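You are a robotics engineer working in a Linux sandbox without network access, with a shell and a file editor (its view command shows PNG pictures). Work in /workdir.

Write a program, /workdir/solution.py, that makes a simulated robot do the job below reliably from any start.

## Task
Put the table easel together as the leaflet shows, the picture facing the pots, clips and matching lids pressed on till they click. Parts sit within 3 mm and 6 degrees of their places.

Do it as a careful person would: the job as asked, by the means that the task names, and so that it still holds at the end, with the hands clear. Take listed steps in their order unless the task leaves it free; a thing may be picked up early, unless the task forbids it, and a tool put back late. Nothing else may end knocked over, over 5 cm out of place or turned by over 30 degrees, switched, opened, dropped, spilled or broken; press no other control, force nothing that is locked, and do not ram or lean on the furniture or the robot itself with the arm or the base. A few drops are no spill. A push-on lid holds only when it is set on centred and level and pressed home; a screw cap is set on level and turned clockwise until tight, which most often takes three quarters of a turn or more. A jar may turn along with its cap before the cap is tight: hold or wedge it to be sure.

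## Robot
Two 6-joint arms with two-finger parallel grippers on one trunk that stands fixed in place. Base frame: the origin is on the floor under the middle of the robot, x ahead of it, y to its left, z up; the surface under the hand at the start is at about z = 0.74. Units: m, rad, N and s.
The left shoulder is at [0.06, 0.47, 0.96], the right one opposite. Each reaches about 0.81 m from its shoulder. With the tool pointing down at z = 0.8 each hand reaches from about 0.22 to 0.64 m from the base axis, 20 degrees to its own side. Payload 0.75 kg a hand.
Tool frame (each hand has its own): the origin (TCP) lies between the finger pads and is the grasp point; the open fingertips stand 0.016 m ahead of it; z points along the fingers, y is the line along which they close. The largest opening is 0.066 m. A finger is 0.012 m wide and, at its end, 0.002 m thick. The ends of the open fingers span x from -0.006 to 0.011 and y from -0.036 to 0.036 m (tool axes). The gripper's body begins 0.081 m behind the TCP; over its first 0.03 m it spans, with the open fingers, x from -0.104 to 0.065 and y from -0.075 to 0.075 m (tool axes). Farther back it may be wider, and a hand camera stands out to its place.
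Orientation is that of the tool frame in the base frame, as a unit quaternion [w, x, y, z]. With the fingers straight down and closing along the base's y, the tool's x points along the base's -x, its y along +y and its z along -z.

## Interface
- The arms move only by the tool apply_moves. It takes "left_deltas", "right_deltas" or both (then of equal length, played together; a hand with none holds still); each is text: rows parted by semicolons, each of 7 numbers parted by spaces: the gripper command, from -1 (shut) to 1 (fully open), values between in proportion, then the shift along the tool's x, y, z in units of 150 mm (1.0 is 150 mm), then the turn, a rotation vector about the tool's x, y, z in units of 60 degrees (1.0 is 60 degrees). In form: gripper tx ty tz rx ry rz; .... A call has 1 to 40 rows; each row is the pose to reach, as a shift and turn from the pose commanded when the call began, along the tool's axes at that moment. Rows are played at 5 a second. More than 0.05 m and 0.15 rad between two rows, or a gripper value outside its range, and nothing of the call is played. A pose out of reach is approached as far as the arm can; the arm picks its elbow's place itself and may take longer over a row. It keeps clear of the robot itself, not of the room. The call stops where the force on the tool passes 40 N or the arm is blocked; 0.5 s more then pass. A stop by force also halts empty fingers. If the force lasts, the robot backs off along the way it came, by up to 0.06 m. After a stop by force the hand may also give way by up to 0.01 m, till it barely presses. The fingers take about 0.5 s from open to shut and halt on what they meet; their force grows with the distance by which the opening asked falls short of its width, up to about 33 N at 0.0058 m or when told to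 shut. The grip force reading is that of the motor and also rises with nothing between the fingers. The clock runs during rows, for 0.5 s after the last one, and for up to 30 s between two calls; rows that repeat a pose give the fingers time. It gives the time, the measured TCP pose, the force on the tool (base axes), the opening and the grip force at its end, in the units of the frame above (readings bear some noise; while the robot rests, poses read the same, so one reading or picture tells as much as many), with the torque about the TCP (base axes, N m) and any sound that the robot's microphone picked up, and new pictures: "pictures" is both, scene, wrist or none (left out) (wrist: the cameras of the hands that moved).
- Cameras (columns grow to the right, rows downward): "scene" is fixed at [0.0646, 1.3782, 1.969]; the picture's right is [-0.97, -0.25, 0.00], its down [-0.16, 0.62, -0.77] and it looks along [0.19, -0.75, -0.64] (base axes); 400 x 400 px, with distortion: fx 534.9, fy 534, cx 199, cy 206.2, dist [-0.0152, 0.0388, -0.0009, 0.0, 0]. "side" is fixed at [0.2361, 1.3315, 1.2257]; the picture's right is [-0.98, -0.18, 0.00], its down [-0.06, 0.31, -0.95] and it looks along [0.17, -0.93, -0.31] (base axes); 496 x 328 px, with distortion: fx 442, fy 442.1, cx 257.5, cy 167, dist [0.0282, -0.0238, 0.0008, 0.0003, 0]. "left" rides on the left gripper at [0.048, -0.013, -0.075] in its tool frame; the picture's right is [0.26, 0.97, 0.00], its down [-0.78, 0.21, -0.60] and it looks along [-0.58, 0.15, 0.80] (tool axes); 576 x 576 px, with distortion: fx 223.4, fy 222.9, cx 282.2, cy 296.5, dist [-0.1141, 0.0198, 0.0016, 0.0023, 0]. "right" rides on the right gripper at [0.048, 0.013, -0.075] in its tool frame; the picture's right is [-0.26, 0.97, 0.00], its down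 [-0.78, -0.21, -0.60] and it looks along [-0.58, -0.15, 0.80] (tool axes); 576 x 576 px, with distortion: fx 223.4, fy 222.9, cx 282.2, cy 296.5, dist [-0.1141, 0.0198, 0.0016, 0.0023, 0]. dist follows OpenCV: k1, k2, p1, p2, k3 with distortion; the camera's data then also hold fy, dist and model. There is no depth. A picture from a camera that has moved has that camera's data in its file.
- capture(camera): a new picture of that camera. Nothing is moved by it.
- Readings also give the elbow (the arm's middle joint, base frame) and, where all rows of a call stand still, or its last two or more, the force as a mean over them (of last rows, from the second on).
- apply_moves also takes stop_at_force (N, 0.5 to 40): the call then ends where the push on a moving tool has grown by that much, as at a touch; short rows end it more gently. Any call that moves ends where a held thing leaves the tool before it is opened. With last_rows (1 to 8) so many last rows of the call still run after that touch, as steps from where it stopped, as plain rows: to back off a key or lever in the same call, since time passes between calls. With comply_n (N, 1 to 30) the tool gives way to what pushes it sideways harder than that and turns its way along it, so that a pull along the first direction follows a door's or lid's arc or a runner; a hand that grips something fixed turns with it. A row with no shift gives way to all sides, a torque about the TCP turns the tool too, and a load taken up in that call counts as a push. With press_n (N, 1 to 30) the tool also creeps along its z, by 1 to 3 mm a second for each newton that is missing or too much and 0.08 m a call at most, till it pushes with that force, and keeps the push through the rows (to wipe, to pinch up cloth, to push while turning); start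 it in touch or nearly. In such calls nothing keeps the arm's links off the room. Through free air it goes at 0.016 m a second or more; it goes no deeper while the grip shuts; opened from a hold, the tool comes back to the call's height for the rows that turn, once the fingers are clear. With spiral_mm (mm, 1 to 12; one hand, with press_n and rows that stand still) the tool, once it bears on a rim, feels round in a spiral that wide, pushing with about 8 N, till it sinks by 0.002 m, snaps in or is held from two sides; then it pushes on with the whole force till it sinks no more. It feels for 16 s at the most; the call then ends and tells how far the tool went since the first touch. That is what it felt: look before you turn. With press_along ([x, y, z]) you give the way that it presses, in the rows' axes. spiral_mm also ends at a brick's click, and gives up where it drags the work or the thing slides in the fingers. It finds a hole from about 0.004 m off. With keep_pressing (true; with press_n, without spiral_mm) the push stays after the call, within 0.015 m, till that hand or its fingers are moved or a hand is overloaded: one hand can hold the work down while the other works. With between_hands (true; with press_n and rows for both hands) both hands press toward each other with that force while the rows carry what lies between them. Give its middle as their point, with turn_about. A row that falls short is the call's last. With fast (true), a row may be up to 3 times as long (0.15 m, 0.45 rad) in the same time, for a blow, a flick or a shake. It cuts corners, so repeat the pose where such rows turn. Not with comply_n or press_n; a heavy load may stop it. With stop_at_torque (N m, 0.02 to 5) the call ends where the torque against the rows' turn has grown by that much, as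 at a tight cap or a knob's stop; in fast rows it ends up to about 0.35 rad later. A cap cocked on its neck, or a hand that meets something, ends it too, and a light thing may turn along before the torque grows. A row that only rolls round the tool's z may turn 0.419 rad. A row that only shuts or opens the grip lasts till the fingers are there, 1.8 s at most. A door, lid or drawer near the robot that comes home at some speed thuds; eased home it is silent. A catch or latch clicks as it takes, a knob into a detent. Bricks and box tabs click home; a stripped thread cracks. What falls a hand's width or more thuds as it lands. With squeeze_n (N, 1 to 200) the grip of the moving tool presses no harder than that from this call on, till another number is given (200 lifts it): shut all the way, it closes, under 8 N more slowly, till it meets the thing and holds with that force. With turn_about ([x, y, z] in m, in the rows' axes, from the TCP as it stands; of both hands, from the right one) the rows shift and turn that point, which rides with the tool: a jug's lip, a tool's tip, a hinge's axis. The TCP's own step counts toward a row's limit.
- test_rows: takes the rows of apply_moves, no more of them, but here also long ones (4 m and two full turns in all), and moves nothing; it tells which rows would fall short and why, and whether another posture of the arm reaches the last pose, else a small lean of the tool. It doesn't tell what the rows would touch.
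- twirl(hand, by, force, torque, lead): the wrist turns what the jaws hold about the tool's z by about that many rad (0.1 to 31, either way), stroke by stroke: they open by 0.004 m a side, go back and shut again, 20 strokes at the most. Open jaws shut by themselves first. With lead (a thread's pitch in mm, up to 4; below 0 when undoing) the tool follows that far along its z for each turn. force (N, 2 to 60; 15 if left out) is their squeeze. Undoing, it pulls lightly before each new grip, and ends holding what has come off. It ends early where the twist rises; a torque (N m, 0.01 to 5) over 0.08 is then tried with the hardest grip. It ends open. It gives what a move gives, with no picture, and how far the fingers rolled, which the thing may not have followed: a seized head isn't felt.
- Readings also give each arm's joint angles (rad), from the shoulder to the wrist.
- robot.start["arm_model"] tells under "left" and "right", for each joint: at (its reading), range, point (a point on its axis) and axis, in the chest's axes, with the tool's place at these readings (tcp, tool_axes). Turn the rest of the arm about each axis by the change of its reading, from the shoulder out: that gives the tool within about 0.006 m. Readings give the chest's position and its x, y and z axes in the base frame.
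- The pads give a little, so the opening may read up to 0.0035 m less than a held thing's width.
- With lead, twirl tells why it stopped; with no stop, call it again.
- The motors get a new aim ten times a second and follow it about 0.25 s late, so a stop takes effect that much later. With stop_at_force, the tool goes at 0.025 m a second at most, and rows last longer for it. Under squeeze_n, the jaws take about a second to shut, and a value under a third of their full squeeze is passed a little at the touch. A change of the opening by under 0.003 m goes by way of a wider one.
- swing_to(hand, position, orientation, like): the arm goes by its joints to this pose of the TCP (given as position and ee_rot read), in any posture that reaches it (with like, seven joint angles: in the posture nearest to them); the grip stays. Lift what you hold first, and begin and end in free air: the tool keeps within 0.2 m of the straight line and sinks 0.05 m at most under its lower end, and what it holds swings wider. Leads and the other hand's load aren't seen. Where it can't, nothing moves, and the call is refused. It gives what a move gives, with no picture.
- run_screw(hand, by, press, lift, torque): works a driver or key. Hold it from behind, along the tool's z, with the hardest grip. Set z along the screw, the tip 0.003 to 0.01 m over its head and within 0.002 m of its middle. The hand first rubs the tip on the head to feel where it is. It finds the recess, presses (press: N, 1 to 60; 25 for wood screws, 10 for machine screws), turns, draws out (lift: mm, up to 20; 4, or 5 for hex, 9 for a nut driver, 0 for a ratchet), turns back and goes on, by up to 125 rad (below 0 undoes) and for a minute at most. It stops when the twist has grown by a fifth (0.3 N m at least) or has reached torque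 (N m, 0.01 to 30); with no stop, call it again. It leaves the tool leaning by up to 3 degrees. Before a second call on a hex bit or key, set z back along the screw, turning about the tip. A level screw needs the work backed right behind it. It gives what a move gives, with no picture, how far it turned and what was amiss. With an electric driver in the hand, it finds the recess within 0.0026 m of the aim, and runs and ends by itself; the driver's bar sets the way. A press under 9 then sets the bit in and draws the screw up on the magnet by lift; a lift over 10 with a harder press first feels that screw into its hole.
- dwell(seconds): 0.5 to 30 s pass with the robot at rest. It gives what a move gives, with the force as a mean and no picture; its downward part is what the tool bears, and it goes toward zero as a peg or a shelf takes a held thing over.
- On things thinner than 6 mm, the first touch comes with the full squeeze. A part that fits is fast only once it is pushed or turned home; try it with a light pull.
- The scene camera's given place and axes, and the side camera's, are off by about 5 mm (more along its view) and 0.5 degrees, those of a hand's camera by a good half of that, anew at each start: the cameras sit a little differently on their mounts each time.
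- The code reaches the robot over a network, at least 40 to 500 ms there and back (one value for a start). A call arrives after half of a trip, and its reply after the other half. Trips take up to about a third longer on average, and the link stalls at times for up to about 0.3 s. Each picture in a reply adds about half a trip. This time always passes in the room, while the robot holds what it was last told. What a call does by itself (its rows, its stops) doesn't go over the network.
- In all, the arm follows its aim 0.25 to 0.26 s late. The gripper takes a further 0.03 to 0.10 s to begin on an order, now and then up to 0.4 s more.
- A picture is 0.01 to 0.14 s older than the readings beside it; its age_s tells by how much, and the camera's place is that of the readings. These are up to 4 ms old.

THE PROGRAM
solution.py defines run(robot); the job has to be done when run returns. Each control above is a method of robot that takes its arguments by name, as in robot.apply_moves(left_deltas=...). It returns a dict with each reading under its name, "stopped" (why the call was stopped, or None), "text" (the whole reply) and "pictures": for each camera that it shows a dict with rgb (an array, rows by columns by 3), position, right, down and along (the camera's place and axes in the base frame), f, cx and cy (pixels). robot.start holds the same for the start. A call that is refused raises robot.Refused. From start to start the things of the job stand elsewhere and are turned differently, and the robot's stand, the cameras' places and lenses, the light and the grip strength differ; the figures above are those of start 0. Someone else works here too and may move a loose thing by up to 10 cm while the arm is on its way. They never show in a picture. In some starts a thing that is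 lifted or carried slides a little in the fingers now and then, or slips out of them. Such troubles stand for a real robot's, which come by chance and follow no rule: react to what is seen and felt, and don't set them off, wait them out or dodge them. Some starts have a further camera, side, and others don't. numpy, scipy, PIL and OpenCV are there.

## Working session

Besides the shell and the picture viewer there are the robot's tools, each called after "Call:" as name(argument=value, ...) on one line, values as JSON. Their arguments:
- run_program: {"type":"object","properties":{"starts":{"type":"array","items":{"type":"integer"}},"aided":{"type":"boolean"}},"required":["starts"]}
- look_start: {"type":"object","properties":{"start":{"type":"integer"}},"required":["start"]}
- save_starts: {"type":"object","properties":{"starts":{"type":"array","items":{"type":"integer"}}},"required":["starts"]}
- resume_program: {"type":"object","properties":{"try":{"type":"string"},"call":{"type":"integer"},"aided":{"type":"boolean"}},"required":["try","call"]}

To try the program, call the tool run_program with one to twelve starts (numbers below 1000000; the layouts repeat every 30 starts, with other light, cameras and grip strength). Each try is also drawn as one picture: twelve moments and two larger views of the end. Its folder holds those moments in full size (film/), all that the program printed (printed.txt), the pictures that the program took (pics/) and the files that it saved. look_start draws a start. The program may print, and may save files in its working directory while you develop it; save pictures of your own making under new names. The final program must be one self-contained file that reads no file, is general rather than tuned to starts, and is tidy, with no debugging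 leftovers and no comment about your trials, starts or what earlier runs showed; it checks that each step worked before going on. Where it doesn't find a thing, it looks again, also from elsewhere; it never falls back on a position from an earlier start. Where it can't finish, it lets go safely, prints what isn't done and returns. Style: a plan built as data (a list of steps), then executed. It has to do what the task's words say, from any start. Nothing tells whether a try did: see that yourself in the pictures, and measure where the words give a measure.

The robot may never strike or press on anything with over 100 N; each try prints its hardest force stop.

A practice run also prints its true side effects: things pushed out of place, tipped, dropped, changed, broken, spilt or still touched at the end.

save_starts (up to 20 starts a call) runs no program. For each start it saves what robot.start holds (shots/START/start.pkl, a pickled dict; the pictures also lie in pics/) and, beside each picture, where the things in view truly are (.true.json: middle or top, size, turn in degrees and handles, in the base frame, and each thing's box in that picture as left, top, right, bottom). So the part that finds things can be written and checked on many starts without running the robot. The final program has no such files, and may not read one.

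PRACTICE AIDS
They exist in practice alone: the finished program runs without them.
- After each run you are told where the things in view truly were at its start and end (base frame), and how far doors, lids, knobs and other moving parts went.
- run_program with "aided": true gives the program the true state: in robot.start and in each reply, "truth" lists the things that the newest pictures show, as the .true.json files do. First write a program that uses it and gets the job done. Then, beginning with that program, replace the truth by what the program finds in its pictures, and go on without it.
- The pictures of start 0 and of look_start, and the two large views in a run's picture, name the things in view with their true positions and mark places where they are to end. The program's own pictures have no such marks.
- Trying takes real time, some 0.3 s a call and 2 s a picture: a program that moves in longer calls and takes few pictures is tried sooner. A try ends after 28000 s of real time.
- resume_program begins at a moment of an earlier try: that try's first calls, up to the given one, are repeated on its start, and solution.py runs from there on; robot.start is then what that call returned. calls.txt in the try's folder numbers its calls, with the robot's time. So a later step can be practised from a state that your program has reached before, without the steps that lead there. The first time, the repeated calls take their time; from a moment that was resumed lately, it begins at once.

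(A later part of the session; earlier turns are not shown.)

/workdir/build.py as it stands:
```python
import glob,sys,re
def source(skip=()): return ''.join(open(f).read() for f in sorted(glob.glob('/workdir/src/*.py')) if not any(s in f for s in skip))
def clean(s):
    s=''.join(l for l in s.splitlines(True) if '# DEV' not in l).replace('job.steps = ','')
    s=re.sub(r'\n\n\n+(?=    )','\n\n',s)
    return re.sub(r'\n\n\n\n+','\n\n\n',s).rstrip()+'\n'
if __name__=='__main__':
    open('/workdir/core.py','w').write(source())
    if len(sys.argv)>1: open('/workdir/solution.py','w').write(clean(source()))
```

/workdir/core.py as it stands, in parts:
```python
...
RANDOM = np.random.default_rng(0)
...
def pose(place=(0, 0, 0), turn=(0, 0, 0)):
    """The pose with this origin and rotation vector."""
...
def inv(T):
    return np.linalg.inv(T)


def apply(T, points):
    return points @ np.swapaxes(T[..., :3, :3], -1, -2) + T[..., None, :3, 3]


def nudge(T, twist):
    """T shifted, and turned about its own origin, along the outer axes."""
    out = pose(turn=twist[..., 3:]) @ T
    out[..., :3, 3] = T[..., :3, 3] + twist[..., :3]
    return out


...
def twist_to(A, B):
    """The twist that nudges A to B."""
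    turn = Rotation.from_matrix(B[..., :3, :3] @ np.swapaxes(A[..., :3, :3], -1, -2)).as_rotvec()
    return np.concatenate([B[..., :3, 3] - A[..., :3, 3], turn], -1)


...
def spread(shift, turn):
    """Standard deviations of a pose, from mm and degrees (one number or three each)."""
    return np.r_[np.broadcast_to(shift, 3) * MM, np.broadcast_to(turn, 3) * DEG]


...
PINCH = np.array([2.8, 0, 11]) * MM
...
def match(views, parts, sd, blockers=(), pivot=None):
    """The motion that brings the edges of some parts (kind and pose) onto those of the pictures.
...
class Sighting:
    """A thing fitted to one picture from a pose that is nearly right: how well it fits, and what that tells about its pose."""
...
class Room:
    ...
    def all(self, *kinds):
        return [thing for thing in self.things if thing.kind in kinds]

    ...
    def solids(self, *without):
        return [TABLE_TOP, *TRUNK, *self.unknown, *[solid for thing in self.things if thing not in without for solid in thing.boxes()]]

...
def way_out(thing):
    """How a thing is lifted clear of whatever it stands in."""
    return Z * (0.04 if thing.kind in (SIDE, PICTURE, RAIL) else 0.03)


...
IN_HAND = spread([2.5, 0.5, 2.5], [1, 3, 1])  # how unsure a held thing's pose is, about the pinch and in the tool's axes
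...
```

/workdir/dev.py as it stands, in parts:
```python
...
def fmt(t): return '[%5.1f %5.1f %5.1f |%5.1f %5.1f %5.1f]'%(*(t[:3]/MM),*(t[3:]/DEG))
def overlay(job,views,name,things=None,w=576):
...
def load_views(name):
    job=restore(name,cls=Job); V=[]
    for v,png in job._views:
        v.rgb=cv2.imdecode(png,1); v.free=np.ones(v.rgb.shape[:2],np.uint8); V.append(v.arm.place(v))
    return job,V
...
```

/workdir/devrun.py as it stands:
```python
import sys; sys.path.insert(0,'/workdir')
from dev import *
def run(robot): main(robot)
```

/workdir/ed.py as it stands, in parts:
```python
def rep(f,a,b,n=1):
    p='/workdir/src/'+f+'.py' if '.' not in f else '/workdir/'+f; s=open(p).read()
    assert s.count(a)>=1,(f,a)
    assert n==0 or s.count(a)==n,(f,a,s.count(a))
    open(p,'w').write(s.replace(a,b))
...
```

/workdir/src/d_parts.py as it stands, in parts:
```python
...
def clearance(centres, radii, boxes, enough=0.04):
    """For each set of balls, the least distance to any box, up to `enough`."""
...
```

```bash
cd /workdir
for f in runs/0[3-5]*/log.txt runs/057*/printed.txt; do if grep -q 'slipped' $f && ! grep -q DROP $f; then echo $f $(grep 'slipped' $f | tr '\n' ';'); fi; done; ls -d runs/0[3-5]*/ | wc -l; grep -v '^    ' runs/058_start15/log.txt | cut -c1-170 | head -50; grep -v '^    ' runs/058_start24/log.txt | cut -c1-170 | tail -22
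```

```text
runs/031_start10/log.txt the rail has slipped out;
runs/031_start2/log.txt the rail has slipped out;
runs/031_start23/log.txt the rail has slipped out;
runs/044_start14/log.txt the rail has slipped out;
runs/057_start62/printed.txt the yellow lid has slipped out;
117
  base [ 0.44 -0.1 ] -90 -> [ 0.44 -0.06] -80 []
  slide right True 5 of 5
  #36 confirm base True [ -0.4   0.1   0.1 | -0.1  -0.1  -0.0]
  #38 confirm base True [  0.1   0.0   0.0 |  0.0  -0.0   0.0]
  width 0.0332
  base [ 0.45 -0.07] -82 -> [ 0.45 -0.07] -82 []
left side
  leg side [ 0.55 -0.37  0.76] right [ 0. 14. 50.] lean 40 variant 0 [0.46 0.03 0.75] True None
  #46 confirm side True [ -0.2   0.2   0.5 |  0.0  -0.1  -0.0]
  #48 confirm side True [ -0.2   0.2  -0.4 | -0.1  -0.0  -0.0]
  width 0.008
no DROP side [ 0.53 -0.32  0.89]
the right arm was held up
left side
  leg side [ 0.53 -0.32  0.9 ] right [ 0. 14. 50.] lean 40 variant 0 [0.46 0.03 0.75] True None
  resync [-0.01629958 -0.03566988 -0.01696886 -0.02851789  0.00329063 -0.02068803]
  resync [-0.01933592 -0.0530674  -0.01965944 -0.05151417  0.00992108 -0.05504997]
the base or the left side cannot be made out
  #76 confirm clip True [ -0.3  -0.1  -0.5 |  0.5  -0.2  -0.1]
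  #76 confirm clip True [  0.1  -0.9  -0.8 | -0.3   0.5  -0.0]
left side
  leg side [0.49 0.03 0.9 ] right [ 0. 14. 50.] lean 40 variant 0 [0.46 0.03 0.75] True None
  resync [ 0.00059108 -0.05485569 -0.02825177 -0.03187563  0.00082103 -0.02261713]
the base or the left side cannot be made out
  #98 confirm side True [ -0.2  -0.8   1.0 |  0.1  -0.2  -0.2]
  #98 confirm slotted block True [  0.1  -0.9  -0.0 |  0.0   0.1  -0.0]
  #98 confirm rail True [ -0.2  -0.2  -0.2 | -0.1   0.0  -0.1]
  #98 confirm clip True [  0.1   0.1  -0.5 |  0.1  -0.2  -0.0]
  #98 confirm clip True [ -0.4  -0.6  -0.5 | -0.2   0.4   0.2]
left side
  leg side [0.48 0.04 0.9 ] right [ 0. 14. 50.] lean 40 variant 0 [0.46 0.03 0.75] True None
  resync [ 0.00356604 -0.05049214 -0.0171543  -0.03465005 -0.00158421 -0.00777392]
the base or the left side cannot be made out
  #119 confirm side False [  0.0   0.0   0.0 |  0.0   0.0   0.0]
  #119 confirm rail True [ -0.1  -0.0  -0.2 |  0.3   0.6  -0.4]
  #119 confirm slotted rest True [  0.1  -0.1   0.0 |  0.0   0.5  -0.2]
  #119 confirm yellow pot True [ -0.4  -0.8  -0.3 | -0.1  -0.0  -0.0]
  #119 confirm red pot True [  0.9  -0.9  -0.9 |  0.1  -0.1   0.0]
left side
no hand can bring the side there
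  base [ 0.45 -0.07] -82 -> [ 0.41 -0.11] -82 ['clip']
  leg clip [ 0.29 -0.01  0.74] right [ 0.  0. 20.] lean 0 variant 0 [ 0.25 -0.19  0.74] True None
the right arm does not reach that far
left side
no hand can bring the side there
  base [ 0.45 -0.07] -82 -> [ 0.41 -0.11] -82 ['clip']
  leg clip [ 0.29 -0.01  0.74] left [ 0.  0. 20.] lean 0 variant 1 [0.33 0.14 0.74] True None
  #125 confirm clip True [  0.2   1.1   0.5 |  0.7  -0.3  -0.2]
  #127 confirm clip True [  0.3  -0.0  -0.1 |  0.1  -0.3   0.1]
  width 0.0168
right side
no hand can bring the side there
  base [ 0.4  -0.07] -91 -> [ 0.4  -0.07] -91 []
right side
no hand can bring the side there
  #102 confirm rail True [  0.4   0.7   0.0 | -0.4   0.9   0.3]
  #102 confirm brown pot True [  1.2   0.4   1.7 | -1.3   0.3  -0.0]
right side
no hand can bring the side there
  base [ 0.4  -0.07] -91 -> [ 0.4  -0.07] -91 []
right side
no hand can bring the side there
  base [ 0.4  -0.07] -91 -> [ 0.4  -0.07] -91 []
right side
no hand can bring the side there
right side
no hand can bring the side there
  base [ 0.4  -0.07] -91 -> [ 0.4  -0.07] -91 []
right side
no hand can bring the side there
  base [ 0.4  -0.07] -91 -> [ 0.4  -0.07] -91 []
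END not done: ['right side', 'top rail', 'lower rail', 'picture', 'left clip', 'right clip', 'yellow pot', 'red pot', 'brown pot', 'yellow lid', 'red lid', 'brown lid'] c
```

View /workdir/runs/058_start15/film.png

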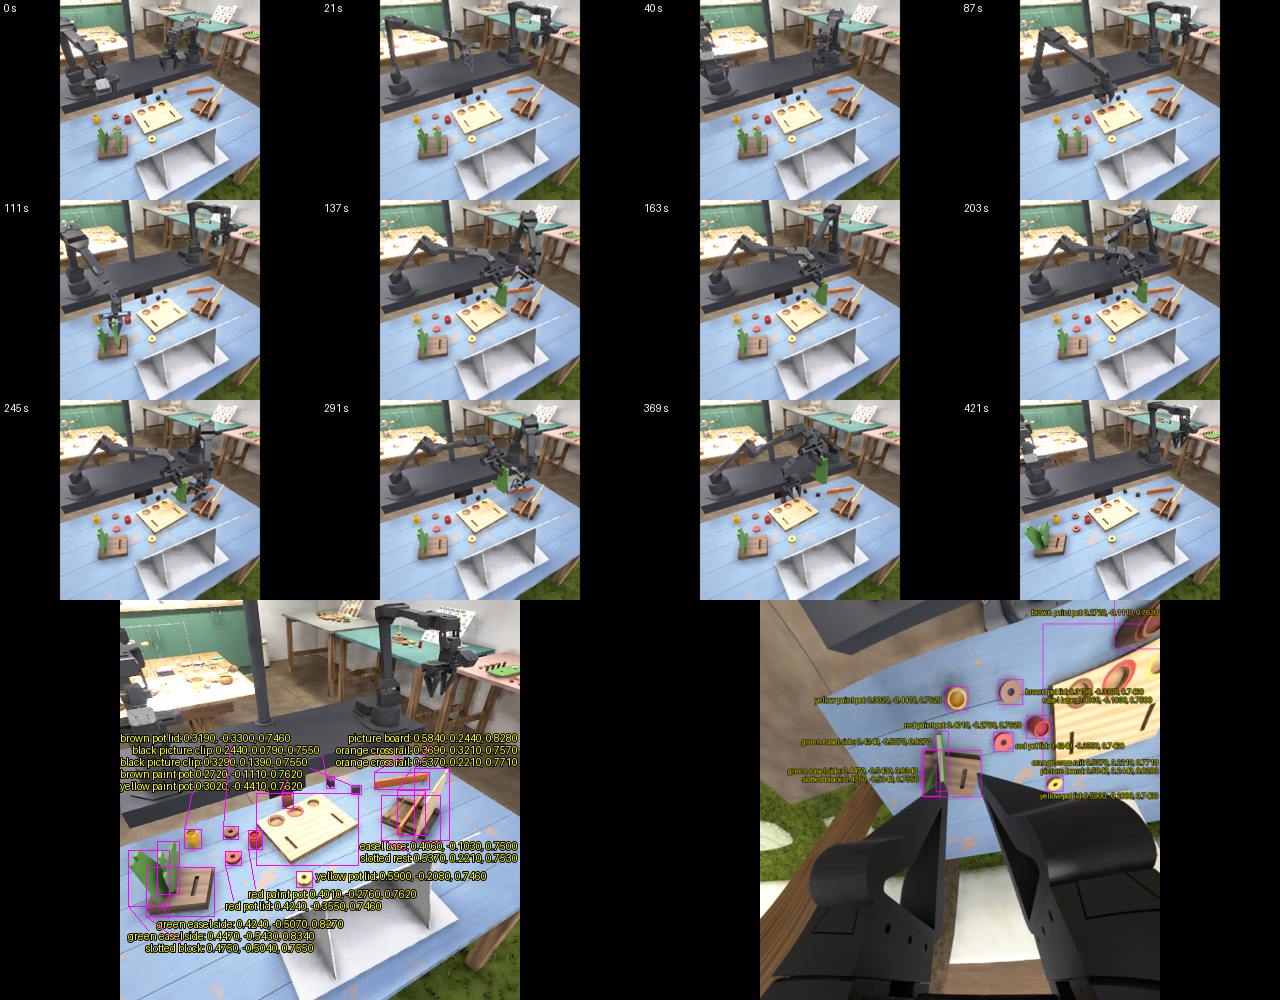

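```bash
cd /workdir; for r in 050 051 052 053 054 055 056; do echo $r $(ls -d runs/${r}_* | wc -l) drops:$(grep -l DROP runs/${r}_*/log.txt | wc -l) fails: $(grep -L 'END not done: \[\]' runs/${r}_*/log.txt | sed 's/runs.//;s/.log.txt//'); done; cat src/f_match.py; sed -n 1,200p src/h_room.py | grep -n "def \|^class"; ls runs/058_start15/ck*
```

```text
050 1 drops:0 fails: 050_start12
051 10 drops:0 fails: 051_start46
052 12 drops:0 fails: 052_start54
053 1 drops:0 fails:
054 6 drops:6 fails: 054_start1 054_start3 054_start5 054_start7
055 5 drops:5 fails: 055_start0 055_start12 055_start15 055_start19 055_start4
056 8 drops:8 fails: 056_start16 056_start2 056_start21
# ---------------------------------------------------------------- fitting shapes to pictures

def edge_points(view, kind, T, blockers, origin):
    """A thing's edge points in a picture, without those that could be mixed up with a parallel edge close by: their
    pixels and normals, which lie on its rim, and how far each moves along its normal per twist about an origin."""
    index, pixels, normals, rim = view.outline(kind.shape, T, blockers)
    i, j = cKDTree(pixels).query_pairs(4.5, output_type='ndarray').T
    gap = abs(dot(pixels[i] - pixels[j], normals[i]))
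    close = (gap > 0.5) & (gap < 2.8) & (abs(dot(normals[i], normals[j])) > 0.95)
    keep = rim | ~np.isin(np.arange(len(index)), np.r_[i[close], j[close]])
    points, pixels, normals = apply(T, kind.shape.points[index[keep]]), pixels[keep], normals[keep]
    slope = np.stack([dot(view.project(points + axis * 1e-6) - pixels, normals) * 1e6 for axis in np.eye(3)], 1)
    return pixels, normals, rim[keep], np.hstack([slope, np.cross(points - origin, slope)])


def search(slopes, exact, strength, sd, count=240):
    """The twist under which most edge points meet an edge of the picture.

    Many guesses each pair one point after another with an edge, taking next a point that they are still unsure
    of; now and then the guesses that fit all points best replace the others."""
    reach = (strength.shape[1] - 1) / 4
    twists, covariances = np.zeros((count, 6)), np.tile(np.diag(sd ** 2), (count, 1, 1))
    each, points = np.arange(count), np.arange(len(slopes))
    for blur in (5, 3.5, 2.5, 2):
        for _ in range(5):
            offered = RANDOM.integers(len(slopes), size=(count, 7))
            pulls = slopes[offered] @ covariances
            variances = dot(pulls, slopes[offered]) + 1.2
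            best = each, variances.argmax(1)
            point, pull, variance = offered[best], pulls[best], variances[best][:, None]
            surprise = exact[point] - dot(slopes[point], twists)[:, None]
            odds = np.cumsum(strength[point] ** 2 * np.exp(-surprise ** 2 / variance / 2), 1)
            drawn = (odds < RANDOM.random((count, 1)) * (odds[:, -1:] + 0.08)).sum(1)
            gain = pull / variance * (drawn < odds.shape[1])[:, None]
            twists += gain * surprise[each, np.minimum(drawn, odds.shape[1] - 1)][:, None]
            covariances -= gain[:, :, None] * pull[:, None]
        table = np.pad(strength, ((0, 0), (12, 12)))
        table = np.max([np.roll(table, k, 1) * np.exp(-(k / blur) ** 2) for k in range(-6, 7)], 0)
        columns = np.clip(np.rint((twists @ slopes.T + reach) * 2 + 12).astype(int), 0, table.shape[1] - 1)
        merit = table[points, columns].mean(1) - 0.004 * ((twists / sd) ** 2).sum(1)
        keep = np.argsort(-merit)[each % (count // 5)]
        twists, covariances = twists[keep], covariances[keep]
    return twists[0]


def match(views, parts, sd, blockers=(), pivot=None):
    """The motion that brings the edges of some parts (kind and pose) onto those of the pictures.

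    It is sought within a few standard deviations, which hold in the pivot's frame, or else about the first part's origin."""
    start = pivot = pose(parts[0][1][:3, 3]) if pivot is None else pivot
    for scale in (1, 0.4, 0.16):
        motion = pivot @ inv(start)
        bodies = [(kind.shape, motion @ T) for kind, T in parts]
        seen = [(view, kind, edge_points(view, kind, motion @ T, [*blockers, *bodies[:k], *bodies[k + 1:]], pivot[:3, 3]))
                for view in views for k, (kind, T) in enumerate(parts)]
        slopes = np.vstack([points[3] for *_, points in seen]) @ np.kron(np.eye(2), pivot[:3, :3])
        if len(slopes) < 10:
            break
        reach = min(2.2 * np.percentile(norm(slopes * sd * scale, axis=1), 80), 40) + 2
        if scale == 1 or reach > 5:
            peaks = [view.peaks(kind.colour, *points[:3], reach) for view, kind, points in seen if len(points[0])]
            pivot = pivot @ nudge(np.eye(4), search(slopes, *np.hstack(peaks), sd * scale))
    return pivot @ inv(start)


class Sighting:
    """A thing fitted to one picture from a pose that is nearly right: how well it fits, and what that tells about its pose."""

    def __init__(self, view, kind, T, sd, blockers=()):
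        self.view, self.camera, self.T, self.quality, self.count = view, view.T, T, 0, 0
        for reach in (2.5, 1.6):
            pixels, normals, rim, slopes = edge_points(view, kind, self.T, blockers, self.T[:3, 3])
            if len(pixels) < 10:
                return
            exact, strength = view.peaks(kind.colour, pixels, normals, rim, reach)
            nearest = np.arange(len(pixels)), (strength * np.exp(-(exact / reach) ** 2)).argmax(1)
            offsets, strength, twist = exact[nearest], strength[nearest], np.zeros(6)
            for _ in range(4):
                weights = strength / (1 + ((offsets - slopes @ twist) * 3 / reach) ** 2)
                information, pull = slopes.T * weights @ slopes, slopes.T * weights @ offsets
                twist = np.linalg.solve(information + np.diag(sd ** -2), pull + twist_to(self.T, T) / sd ** 2)
            self.T = nudge(self.T, twist)
        self.count = len(pixels)
        self.quality = np.mean(np.minimum(strength * 2, 1) * np.exp(-((offsets - slopes @ twist) / 1.1) ** 2))
        self.covariance = np.linalg.inv(information + np.diag(spread(100, 100) ** -2))
        self.best = self.covariance @ (pull - information @ twist)
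        self.weigh(spread(0.05, 0.02))

    def weigh(self, slack):
        """Prepares `misfit` for a camera whose pose is unsure by so much."""
        lever = np.eye(6)
        lever[:3, 3:] = np.cross(self.T[:3, 3] - self.camera[:3, 3], np.eye(3))
        self.root = np.linalg.inv(np.linalg.cholesky(self.covariance + lever * slack ** 2 @ lever.T))
        return self

    def misfit(self, camera, T):
        """How far the picture disagrees with the camera and the thing being at these poses, in standard deviations."""
        return self.root @ (twist_to(self.T, self.camera @ inv(camera) @ T) - self.best)


def adjust(spreads, misfits):
    """The corrections, each about as large as its spread, under which the misfits are least."""
    sd = np.array(spreads)
    fit = least_squares(lambda x: np.concatenate([x, *misfits(x.reshape(sd.shape) * sd)]), np.zeros(sd.size),
                        loss='soft_l1', f_scale=2, ftol=1e-3, max_nfev=15, x_scale=10)
    return fit.x.reshape(sd.shape) * sd


def locate(views, kind, T, sd, blockers=()):
    """The pose near T that fits several pictures best, its quality from 0 to 1, and how many edge points tell so."""
    found = match(views, [(kind, T)], sd, blockers) @ T
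    slack = spread(1, 0.2)
    sightings = [Sighting(view, kind, found, np.minimum(sd, spread(1.5, 1)), blockers) for view in views]
    sightings = [sighting.weigh(slack) for sighting in sightings if sighting.count]
    if not sightings:
        return T, 0, 0
    counts = np.array([sighting.count for sighting in sightings])
    quality = np.average([sighting.quality for sighting in sightings], weights=np.sqrt(counts))
    twist, = adjust([sd], lambda x: [sighting.misfit(sighting.camera, nudge(T, x[0])) for sighting in sightings])
    return nudge(T, twist), quality, counts.sum()


7:def aimed(place, heading, lean, roll):
12:class Route:
16:    def __init__(self, room, arm, goal):
20:    def free(self, q):
36:    def advance(self, starts, targets):
42:    def grow(self, tree, targets):
49:    def targets(self, tree, count=60):
61:    def shorten(self, way):
69:    def find(self):
85:class Room:
88:    def __init__(self, robot):
94:    def all(self, *kinds):
97:    def on_table(self, points):
100:    def exposure(self, arm, q):
106:    def solids(self, *without):
109:    def space(self, arm, q, solids, width=None):
122:    def route(self, arm, goal):
125:    def travel(self, arm, goal, nodes=None, short=0):
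141:    def back_off(self, arm):
153:    def viewpoints(self, arm, points, ranges, without=(), liking=lambda directions: 0):
179:    def visit(self, arm, choices):
188:    def holds(self, arm, kind, T, rise, solids, grips=slice(None), askew=False, sways=()):
runs/058_start15/ck_034_survey.pkl
runs/058_start15/ck_054_trouble.pkl
runs/058_start15/ck_061_hover.pkl
runs/058_start15/ck_067_trouble.pkl
runs/058_start15/ck_082_hover.pkl
runs/058_start15/ck_088_trouble.pkl
runs/058_start15/ck_104_hover.pkl
runs/058_start15/ck_110_trouble.pkl
runs/058_start15/ck_119_trouble.pkl
runs/058_start15/ck_121_trouble.pkl
runs/058_start15/ck_141_trouble.pkl
runs/058_start15/ck_145_trouble.pkl
runs/058_start15/ck_149_trouble.pkl
```

```bash
cd /workdir; cat src/h_room.py; sed -n 60,135p src/d_parts.py
```

```text
# ---------------------------------------------------------------- moving among the things

MARGIN = 0.022  # kept from all things while travelling
BACK = 0.06  # how far from a thing the hand begins to reach for it


def aimed(place, heading, lean, roll):
    """A tool pose that leans from straight down toward a heading (degrees)."""
    return pose(place) @ spin(Z, heading * DEG) @ spin(Y, np.pi - lean * DEG) @ spin(Z, roll * DEG)


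class Route:
    """The search for a free way of one arm: a tree of joint angles grows from either end until the two meet."""
    WEIGHTS = np.array([0.5, 0.5, 0.4, 0.25, 0.3, 0.25])

    def __init__(self, room, arm, goal):
        self.room, self.arm, self.ends, self.solids = room, arm, np.array([arm.q, goal]), room.solids(arm.load)
        self.tools, self.space, self.caution = arm.true(self.ends), room.space(arm, self.ends, self.solids), 2

    def free(self, q):
        """Whether joint angles leave the margin, which narrows toward ends that lie in tight places, and keep a pot upright.

        As long as the caution is over 1, a load also has to stay low and well over the table."""
        arm, caution = self.arm, min(self.caution, 1)
        away = norm(arm.true(q)[:, None, :3, 3] - self.tools[:, :3, 3], axis=2)
        needed = (self.space - np.maximum(0.15 * self.space, MM) + 0.2 * caution ** 2 * away).min(1)
        free = self.room.space(arm, q, self.solids) >= np.minimum(MARGIN * (1 + caution) / 2, needed)
        if arm.load and self.caution > 1:
            exposures = self.room.exposure(arm, np.vstack([self.ends, q]))
            free &= exposures[2:] < max(*exposures[:2], -0.03) + 0.03 + 0.25 * (2 - self.caution) ** 2
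        if arm.load and arm.load.kind in POTS.values():
            tilts = np.arccos((arm.true(np.vstack([self.ends, q])) @ arm.load.relative)[:, 2, 2].clip(-1, 1))
            free &= tilts[2:] < tilts[:2].max() + 20 * DEG
        return free

    def advance(self, starts, targets):
        """How far the arm gets from each start toward its target."""
        legs = [np.vstack([start, self.arm.between(start, target, 0.012)]) for start, target in zip(starts, targets)]
        free = np.split(self.free(np.vstack(legs)), np.cumsum([len(leg) for leg in legs])[:-1])
        return np.array([leg[np.argmin([*each[1:], False])] for leg, each in zip(legs, free)])

    def grow(self, tree, targets):
        """Adds branches toward some targets to a tree (a list of ways from its root) and returns them."""
        stems = [tree[k] for k in cdist(targets * self.WEIGHTS, [way[-1] * self.WEIGHTS for way in tree]).argmin(1)]
        branches = [[*stem, tip] for stem, tip in zip(stems, self.advance([stem[-1] for stem in stems], targets))]
        tree += [way for way in branches if (way[-1] != way[-2]).any()]
        return branches

    def targets(self, tree, count=60):
        """Joint angles drawn by chance, above the tree's tips and above the straight way."""
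        arm, goal = self.arm, self.ends.sum(0) - tree[0][0]
        tips = np.array([tree[k][-1] for k in RANDOM.integers(len(tree), size=count)])
        share, size = RANDOM.uniform(-1, 1, (count, 1)).clip(0), RANDOM.uniform(0.2, 1, (count, 1))
        tools = arm.true(tips + share * (goal - tips))
        straight = (1 - share) * arm.true(tips)[:, :3, 3] + share * arm.true(goal)[:3, 3]
        tools = shifted(tools, (straight - tools[:, :3, 3]) * (arm.load is not None and self.caution > 1))
        scatter = RANDOM.normal(size=(count, 6)) * spread(35, 12) + np.pad(Z * 0.1 - tools[:, :3, 2] * 0.04, ((0, 0), (0, 3)))
        ease, q = arm.ease(nudge(tools, scatter * size * (1 + share)))
        return np.vstack([goal, q[ease > 0][:12]])

    def shorten(self, way):
        kept = [0]
        while kept[-1] < len(way) - 1:
            later = way[kept[-1] + 1:]
            reached = (self.advance([way[kept[-1]]] * len(later), later) == later).all(1)
            kept.append(kept[-1] + 1 + np.flatnonzero(reached).max(initial=0))
        return way[kept]

    def find(self):
        """Joint angles to pass through, or None."""
        if (self.advance(self.ends[:1], self.ends[1:]) == self.ends[1]).all():
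            return self.ends
        trees, found = [[[end]] for end in self.ends], []
        for turn, self.caution in enumerate(np.r_[np.linspace(2, 1, 20), np.linspace(1, 0, 30)]):
            own, other = trees[turn % 2], trees[1 - turn % 2]
            branches = self.grow(own, self.targets(own))
            for way, back in zip(branches, self.grow(other, np.array([way[-1] for way in branches]))):
                if (way[-1] == back[-1]).all():
                    found.append(np.array(way + back[-2::-1])[::1 - 2 * (turn % 2)])
            if found:
                length = lambda way: norm(np.diff(way, axis=0) * self.WEIGHTS, axis=1).sum()
                return min(map(self.shorten, sorted(found, key=length)[:2]), key=length)


class Room:
    """The two arms and the things on the table, and ways for an arm to get about without touching any."""

    def __init__(self, robot):
        self.robot, self.arms, self.things = robot, [Arm(robot, 'right'), Arm(robot, 'left')], []
        self.unknown = []  # solids that fill places where there may be something
        self.table = np.ones(GRID.shape[:2], bool)
        self.arms[0].partner, self.arms[1].partner = self.arms[::-1]

    def all(self, *kinds):
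        return [thing for thing in self.things if thing.kind in kinds]

    def on_table(self, points):
        return self.table[cells_under(points)]

    def exposure(self, arm, q):
        """For joint angles, by how much the arm's load is higher over the table than it is far from the table's edge."""
        middles = apply(arm.true(q) @ arm.load.relative, arm.load.kind.shape.middle[None])[:, 0]
        inland, outside = (cv2.distanceTransform(area.astype(np.uint8), cv2.DIST_L2, 3) * CELL for area in (self.table, ~self.table))
        return middles[:, 2] - TABLE - np.minimum(inland - outside, 0.25)[cells_under(middles)]

    def solids(self, *without):
        return [TABLE_TOP, *TRUNK, *self.unknown, *[solid for thing in self.things if thing not in without for solid in thing.boxes()]]

    def space(self, arm, q, solids, width=None):
        """For joint angles, how far the arm and its load stay from the solids and from the other arm."""
        centres, radii = arm.balls(q, width)
        others, other_radii = arm.partner.balls(arm.partner.q)
        if arm.load:
            centres = np.concatenate([centres, apply(arm.true(q) @ arm.load.relative, arm.load.kind.skin)], 1)
            radii = np.r_[radii, np.zeros(len(arm.load.kind.skin))]
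        least = clearance(centres, radii, solids)
        near = norm(centres - others.mean(0), axis=2).min(1) < 0.45
        gaps = cdist(centres[near, ::2].reshape(-1, 3), others[::2]) - other_radii[::2]
        least[near] = np.minimum(least[near], (gaps.min(1).reshape(-1, len(radii[::2])) - radii[::2]).min(1, initial=1) - 0.02)
        return least

    def route(self, arm, goal):
        return Route(self, arm, goal).find()

    def travel(self, arm, goal, nodes=None, short=0):
        """Goes to joint angles by a free way, or until the tool is so far short of them."""
        arm.trim, arm.drift = np.eye(4), np.zeros(6)
        arm.settle()
        nodes = self.route(arm, goal) if nodes is None else nodes
        if nodes is None:
            raise Trouble(f'the {arm.name} arm finds no free way')
        path = np.vstack([np.vstack([arm.between(start, end), end]) for start, end in zip(nodes, nodes[1:])])[:-1]
        path = path[:max(1, (apart(arm.tool(path), arm.tool(goal))[0] >= short).sum())]
        stopped = arm.follow(path)
        if stopped or abs(arm.q - path[-1]).max() > 0.1:
            raise Trouble(f'the {arm.name} arm was held up' + (f': {stopped}' if stopped else ''))
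        if apart(arm.T, arm.true(path[-1]))[0] > 0.011:
            print('  resync', arm.q - path[-1])  # DEV
            arm.swing(path[-1])

    def back_off(self, arm):
        """Draws a hand that is among the things straight back and up, as far as that brings it nearer to nothing."""
        ways = np.array([-arm.T[:3, 2] * back * (not arm.load) + Z * up for back in (0.09, 0.06, 0.03, 0) for up in (0.08, 0.04, 0.02, 0)])
        solids = self.solids(arm.load)
        least = min(self.space(arm, arm.q[None], solids)[0], MARGIN) - MM
        if least > 0.02 and arm.T[2, 3] > TABLE + 0.2:
            return
        for way in ways[np.argsort(-norm(ways, axis=1))][:-1]:
            ease, q = arm.ease(shifted(arm.T, np.outer(np.linspace(0.15, 1, 8), way)))
            if ease.min() > -0.005 and self.space(arm, q, solids).min() > least:
                return arm.follow(q)

    def viewpoints(self, arm, points, ranges, without=(), liking=lambda directions: 0):
        """Joint angles from which the arm's camera shows these points well, best first."""
        middle = points.mean(0)
        azimuth, elevation, distance = [a.ravel() for a in np.meshgrid(np.arange(0, 360, 15) * DEG, np.arange(15, 90, 14) * DEG, ranges)]
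        sights = spin(Z, azimuth) @ spin(Y, np.pi / 2 + elevation)
        eyes = middle - sights[:, :3, 2] * distance[:, None]
        cameras = shifted(sights, eyes)[:, None] @ spin(Z, np.arange(0, 360, 20) * DEG) @ spin(X, -28 * DEG)
        ease, q = arm.ease(cameras @ inv(arm.mount))
        usable = np.nonzero(ease > 0.005)
        space = np.full(ease.shape, -1.0)
        space[usable] = self.space(arm, q[usable], self.solids(arm.load), OPEN)
        merits = np.where(space > MARGIN, np.minimum(space, 0.035) * 5 + np.minimum(ease, 0.03) * 3 - 0.06 * abs(q - arm.q).max(-1), -9)
        centres, radii = arm.partner.balls(arm.partner.q)
        found = []
        for k in np.flatnonzero(merits.max(1) > -9):
            rays = points - eyes[k]
            along = np.clip((centres - eyes[k]) @ rays.T / dot(rays, rays), 0, 1)
            hidden = (norm(centres[:, None] - eyes[k] - along[..., None] * rays, axis=2) < radii[:, None] + 3 * MM).any(0)
            hidden |= distances(eyes[k] + np.multiply.outer(np.linspace(0, 1, 20), rays), TRUNK[0]).min(0) < 0.012
            for shape, T in blockers_of(thing for thing in self.things if thing not in without):
                local = apply(inv(T), np.vstack([eyes[k], points]))
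                hidden |= shape.hides(local[0], local[1:])
            merit = merits[k].max() + 1.5 * (1 - hidden.mean()) - 0.5 * np.log(distance[k]) + liking(-sights[k, :3, 2])
            found.append((merit, k, q[k, merits[k].argmax()]))
        return [q for *_, q in sorted(found, reverse=True)]

    def visit(self, arm, choices):
        """Goes to the first of some joint angles that can be got to; False if none can."""
        for q in choices[:4]:
            nodes = self.route(arm, q)
            if nodes is not None:
                self.travel(arm, q, nodes)
                return True
        return False

    def holds(self, arm, kind, T, rise, solids, grips=slice(None), askew=False, sways=()):
        """How much room and reach (m; none if negative) each grip leaves for a thing at T, under each of its variants.

        The hand comes or goes open along its fingers, and shut along `rise`. It also needs room to sway the thing."""
        count = len(kind.variants if askew else kind.symmetries)
        tools, *swayed = [(T @ kind.variants[:count] @ sway)[:, None] @ kind.grips[grips] for sway in (np.eye(4), *sways)]
        ease, q = arm.ease(np.array([tools, tools @ pose(-Z * BACK / 2), tools @ pose(-Z * BACK), shifted(tools, rise), *swayed]))
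        merits = np.minimum(ease[:4].min(0) / 2, 0.012)
        merits[len(kind.symmetries):, kind.widths[grips] > 0.01] = -1
        own = [] if kind is BASE else Thing(kind, T).boxes()
        for k in range(len(q)):
            usable = np.nonzero(merits > 0)
            if len(usable[0]):
                centres, radii = arm.balls(q[k][usable], kind.widths[grips][usable[1]] + kind.gapes[usable[0]])
                space = np.minimum(clearance(centres, radii, solids, 0.015), 3 * clearance(centres, radii, own[:9 * (k < 3)], 0.005))
                merits[usable] = np.minimum(merits[usable], space - MM)
        return merits


WELLS, PAINTS = (-75, 0, 75), ('yellow', 'red', 'brown')
SLOPE = 15 * DEG
ALL_ROUND = range(-180, 180, 15)


def base_shape():
    shape = Shape().prism(rectangle(-130, 130, -102.5, 102.5), 2, 0, 20)
    for x in (-90, 90):
        shape.prism(rectangle(x - 5, x + 5, 12, 72.6), 2, 6, 20, pocket=True)
    for x in WELLS:
        shape.prism(circle(x, -67.5, 21), 2, 6, 20, pocket=True).paint(circle(x, -67.5, 29), 2, 20, 1)
    return shape


def side_shape():
    tab = [(-16.5, 13), (-16.5, 3), (-13.5, 0), (40.4, 0), (43.4, 3), (43.4, 13)]
    top = [(63.5, 13), (50.3, 153), *notch(35.5, 25.4, 153, 140.8, 2), (4.3, 153)]
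    foot = [(-26.6, 36.8), *notch(-37.5, -47.6, 36.8, 24.7, 2), (-63.5, 36.8), (-63.5, 13)]
    return Shape().prism(tab + top + foot, 0, -4.5, 4.5)


def rail_shape():
    bottom = [(-110, 0), *notch(-95.1, -84.9, 0, 10, 2), *notch(84.9, 95.1, 0, 10, 2), (110, 0)]
    return Shape().prism(bottom + [(110, 34), (-110, 34)], 1, -4.5, 4.5)


def picture_shape():
    top = [(105, 148), *notch(76, 44.3, 148, 143, 1.8), *notch(-44.3, -76, 148, 143, 1.8), (-105, 148)]
    shape = Shape().prism([(-105, 0), (105, 0)] + top, 1, -3, 3)
    for outline in rectangle(-97.5, 97.5, 9.5, 138.1), circle(-35, 84, 11.5), circle(39, 71.1, 9.1):
        shape.paint(outline, 1, -3, -1)
    return shape


def rest_shape():
    bar = [(-75, 10), (75, 10), (75, 26), *[p for y in (52, 0, -52) for p in notch(y + 5, y - 5, 26, 14, 0.1)], (-75, 26)]
    return Shape().prism(rectangle(-75, 75, -75, 75), 2, 0, 10).prism(bar, 0, -70, -50).prism(bar, 0, 50, 70)


BASE = Kind('base', 'bright', base_shape(), [box(-130, 130, -102.5, 102.5, 0, 20)],
            fitting=grips([(-37.5, -67.5, 16), (37.5, -67.5, 16)], X, 33, range(-40, 41, 10)),
            other=grips([(-116, 42, 16), (116, 42, 16)], X, 35, range(-40, 41, 10)))
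SIDE = Kind('side', 'green', side_shape(),
            [box(-4.5, 4.5, -63.5, 63.5, 13, 37), box(-4.5, 4.5, -16.5, 43.4, 0, 13), box(-4.5, 4.5, 4, 57, 37, 153),
             box(-4.5, 4.5, -11, 21, 31, 151, tip=-15), box(-4.5, 4.5, 40, 58, 14, 152, tip=5.4)],
            lying=[(0, 90, 0), (0, -90, 0)],
            fitting=grips([(0, 13.5, z) for z in (50, 75, 100, 120)], X, 9),
            other=grips([(0, 45, 60), (0, 35, 115), (0, -5, 35), (0, -2, 95)], X, 9, ALL_ROUND)
            + grips([(x, 25.8, 136) for x in (-2.5, 2.5)], Y, 53, ALL_ROUND) + grips([(x, -56, 25) for x in (-2.5, 2.5)], Z, 24, ALL_ROUND))
RAIL = Kind('rail', 'orange', rail_shape(), [box(-110, 110, -4.5, 4.5, 0, 34)], 2, lying=[(90, 0, 0)],
            fitting=grips([(x, 0, 20) for x in (0, 20, 40, 60)], Y, 9) + grips([(x, 2.5, 17) for x in (0, 30)], Z, 34, ALL_ROUND),
            other=grips([(80, 0, 24), (100, 0, 24)], Y, 9) + grips([(65, 2.5, 17)], Z, 34, ALL_ROUND),
            tilts=[(18, 20, 8), (30, 22, 12), (45, 25, 16)])
PICTURE = Kind('picture', 'pale', picture_shape(), [box(-105, 105, -3, 3, 0, 148)], lying=[(-90, 0, 0), (90, 0, 0)],
               fitting=grips([(x, 0, 132) for x in (-88, -30, 0, 30, 88)], Y, 6),
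               other=grips([(-85, 0, 100), (85, 0, 100)], Y, 6, range(-120, 121, 15)) + grips([(0, 0, 140)], Y, 6, range(-60, 61, 15)),
               tilts=[(9, 6, 44), (19, 70, 48), (28, 95, 48)])
CLIP = Kind('clip', 'grey', Shape().prism([(-9, 0), *notch(-3.4, 3.4, 0, 16, 2.3), (9, 0), (9, 30), (-9, 30)], 0, -15, 15),
            [box(-15, 15, -9, 9, 0, 30)], 2, lying=[(90, 0, 0), (0, 90, 0), (180, 0, 0)],
            fitting=grips([(0, 0, 20)], Y, 18),
            other=grips([(0, 0, 15)], Y, 18, ALL_ROUND) + grips([(0, 0, 20)], X, 30, ALL_ROUND) + grips([(0, 0, 15)], Z, 30, ALL_ROUND))
POT_SHAPE = Shape().lathe([(0, 0), (18, 0), (20, 2), (20, 35.3), (17.7, 35.3), (17.7, 44), (15, 44), (15, 37), (0, 37)])
LID_SHAPE = Shape().lathe([(18.5, 0), (22, 0), (22, 12.6), (7.2, 12.6), (7.2, 9), (18.5, 9)])
POTS = {colour: Kind(colour + ' pot', colour, POT_SHAPE, [box(0, 0, 0, 0, 0, 44, 20)], 24, lying=[(90, 0, 0)],
                     fitting=grips([(0, 0, 25)], Y, 40, range(0, 61, 5)) + grips([(0, 0, 32)], Y, 40, (48, 51, 54)),
                     other=grips([(0, 0, 18)], Y, 40, ALL_ROUND))
        for colour in PAINTS}
LIDS = {colour: Kind(colour + ' lid', colour, LID_SHAPE, [box(0, 0, 0, 0, 0, 12.6, 22)], 24,
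                     fitting=grips([(0, 0, 8.5)], Y, 44, range(0, 61, 5)), other=grips([(0, 0, 6.3)], Y, 44, ALL_ROUND))
        for colour in PAINTS}
BLOCK = Kind('slotted block', 'brown', Shape().prism(rectangle(-70, 70, -57.5, 57.5), 2, 0, 30), [box(-70, 70, -57.5, 57.5, 0, 30)], 2)
REST = Kind('slotted rest', 'brown', rest_shape(), [box(-75, 75, -75, 75, 0, 14), box(-70, -50, -75, 75, 0, 26), box(50, 70, -75, 75, 0, 26)], 2)
LEAFLET = Kind('leaflet', 'pale', Shape().prism([(-96.5, 0), (-95.5, 0), (45, 265), (44, 265)], 0, -210, 210),
               [box(-210, 210, -29, -22, -18, 283, tip=-28), box(-210, 210, -90, 97, 0, 12), box(-210, 210, 0, 97, 0, 170)])
```

```bash
cd /workdir; export OMP_NUM_THREADS=1 OPENBLAS_NUM_THREADS=1; sed -n 54,68p runs/058_start15/calls.txt | cut -c1-60; cat > t20.py <<'E'
from dev import *
import time
job,V=load_views('runs/058_start15/cmp_063.pkl')
arm=job.arms[0]; thing=arm.load; view=[v for v in V if v.arm is arm][0]
pivot=arm.T@pose(PINCH); T0=thing.T
t=time.time(); R=[]
for k in range(40):
    g=pivot@nudge(np.eye(4),RANDOM.normal(size=6)*spread([20,0,20],[0,25,0]))@inv(pivot)@T0
    T=match([view],[(thing.kind,g)],IN_HAND*4**np.array([1,0,1,.4,1,.4]),(),pivot)@g
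    s=Sighting(view,thing.kind,T,spread(.5,.5)); R.append((s.quality,s.count,k,s.T))
print(time.time()-t)
for q,c,k,T in sorted(R,reverse=True)[:8]: print(round(q,2),c,k,fmt(twist_to(np.eye(4),inv(pivot)@T@inv(T0)@pivot)))
thing.T=max(R)[3]
overlay(job,V,'v/a.png',[thing],w=500)
E
ls runs/058_start15/cmp_06*; python3 t20.py
```

```text
54 115.2 s apply_moves
55 117.5 s apply_moves
56 120.0 s apply_moves
57 120.9 s swing_to
58 121.0 s capture
59 122.5 s apply_moves
60 123.3 s swing_to
61 130.2 s apply_moves
62 130.3 s capture
63 130.5 s capture
64 131.1 s capture
65 131.5 s capture
66 131.7 s capture
67 132.3 s capture
68 135.0 s apply_moves
runs/058_start15/cmp_063.pkl
runs/058_start15/cmp_066.pkl
2.3679757118225098
0.2 140 28 [  7.7  -1.2  26.7 |  1.7  18.1   1.6]
0.2 107 17 [ 33.1   0.4   8.1 |  0.9  23.8   1.8]
0.19 136 29 [-26.2  -2.6  63.5 |  1.3  14.3   2.3]
0.19 143 27 [  3.1   0.2  28.9 | -0.7  13.3   0.1]
0.18 152 18 [ 30.1   0.5   6.4 |  1.1  -5.7   1.3]
0.18 130 21 [ 14.9  -0.1  26.1 |  0.1  16.4  -0.6]
0.18 143 35 [ 17.4   1.1 -19.5 |  0.3  65.7   1.9]
0.18 121 10 [-25.8  -1.3   8.9 | -0.8  38.5   2.5]
```

View /workdir/v/a.png

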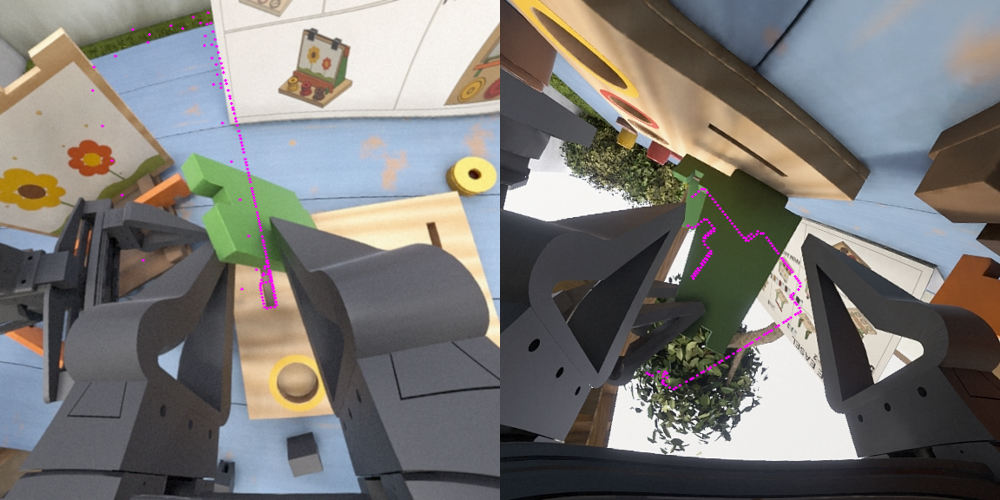

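```bash
cd /workdir; export OMP_NUM_THREADS=1 OPENBLAS_NUM_THREADS=1
python3 - <<'E'
from ed import rep
rep('k_relay',"""        if thing.carrier is None:
            return self.station(self.hands.solids(thing), thing.T, way_out(thing), askew=True)
""","""        if thing.carrier is None:
            station = self.station(self.hands.solids(thing), thing.T, way_out(thing), askew=True)
            station.costs[[arm.load is not None for arm, _ in self.holds]] = np.inf
            return station
""")
rep('k_relay',"""        solids = self.hands.solids(thing)
        return [self.station(solids, T, Z * 0, aloft=True) for T in poses[clearance(apply(poses, self.kind.skin), 0, solids) > 0.03]]
""","""        solids, free = self.hands.solids(thing), all(arm.load in (None, thing) for arm in self.hands.arms)
        return [self.station(solids, T, Z * 0, aloft=True) for T in poses[free & (clearance(apply(poses, self.kind.skin), 0, solids) > 0.03)]]
""")
E
python3 build.py; grep -n "class Thing" -B2 -A6 src/d_parts.py; timeout 500 python3 paper.py 12 | tail -3; cp devrun.py solution.py
```

```text
134-
135-
136:class Thing:
137-    """A thing on the table. Its pose is kept relative to what carries it: a hand, the base, or nothing."""
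138-
139-    def __init__(self, kind, T):
140-        self.kind, self.carrier, self.relative = kind, None, T
141-
142-    @property
      red lid 1.00 [0. 0. 0.]
      brown lid 1.00 [0. 0. 0.]
##### 12 not done [] 27s
```

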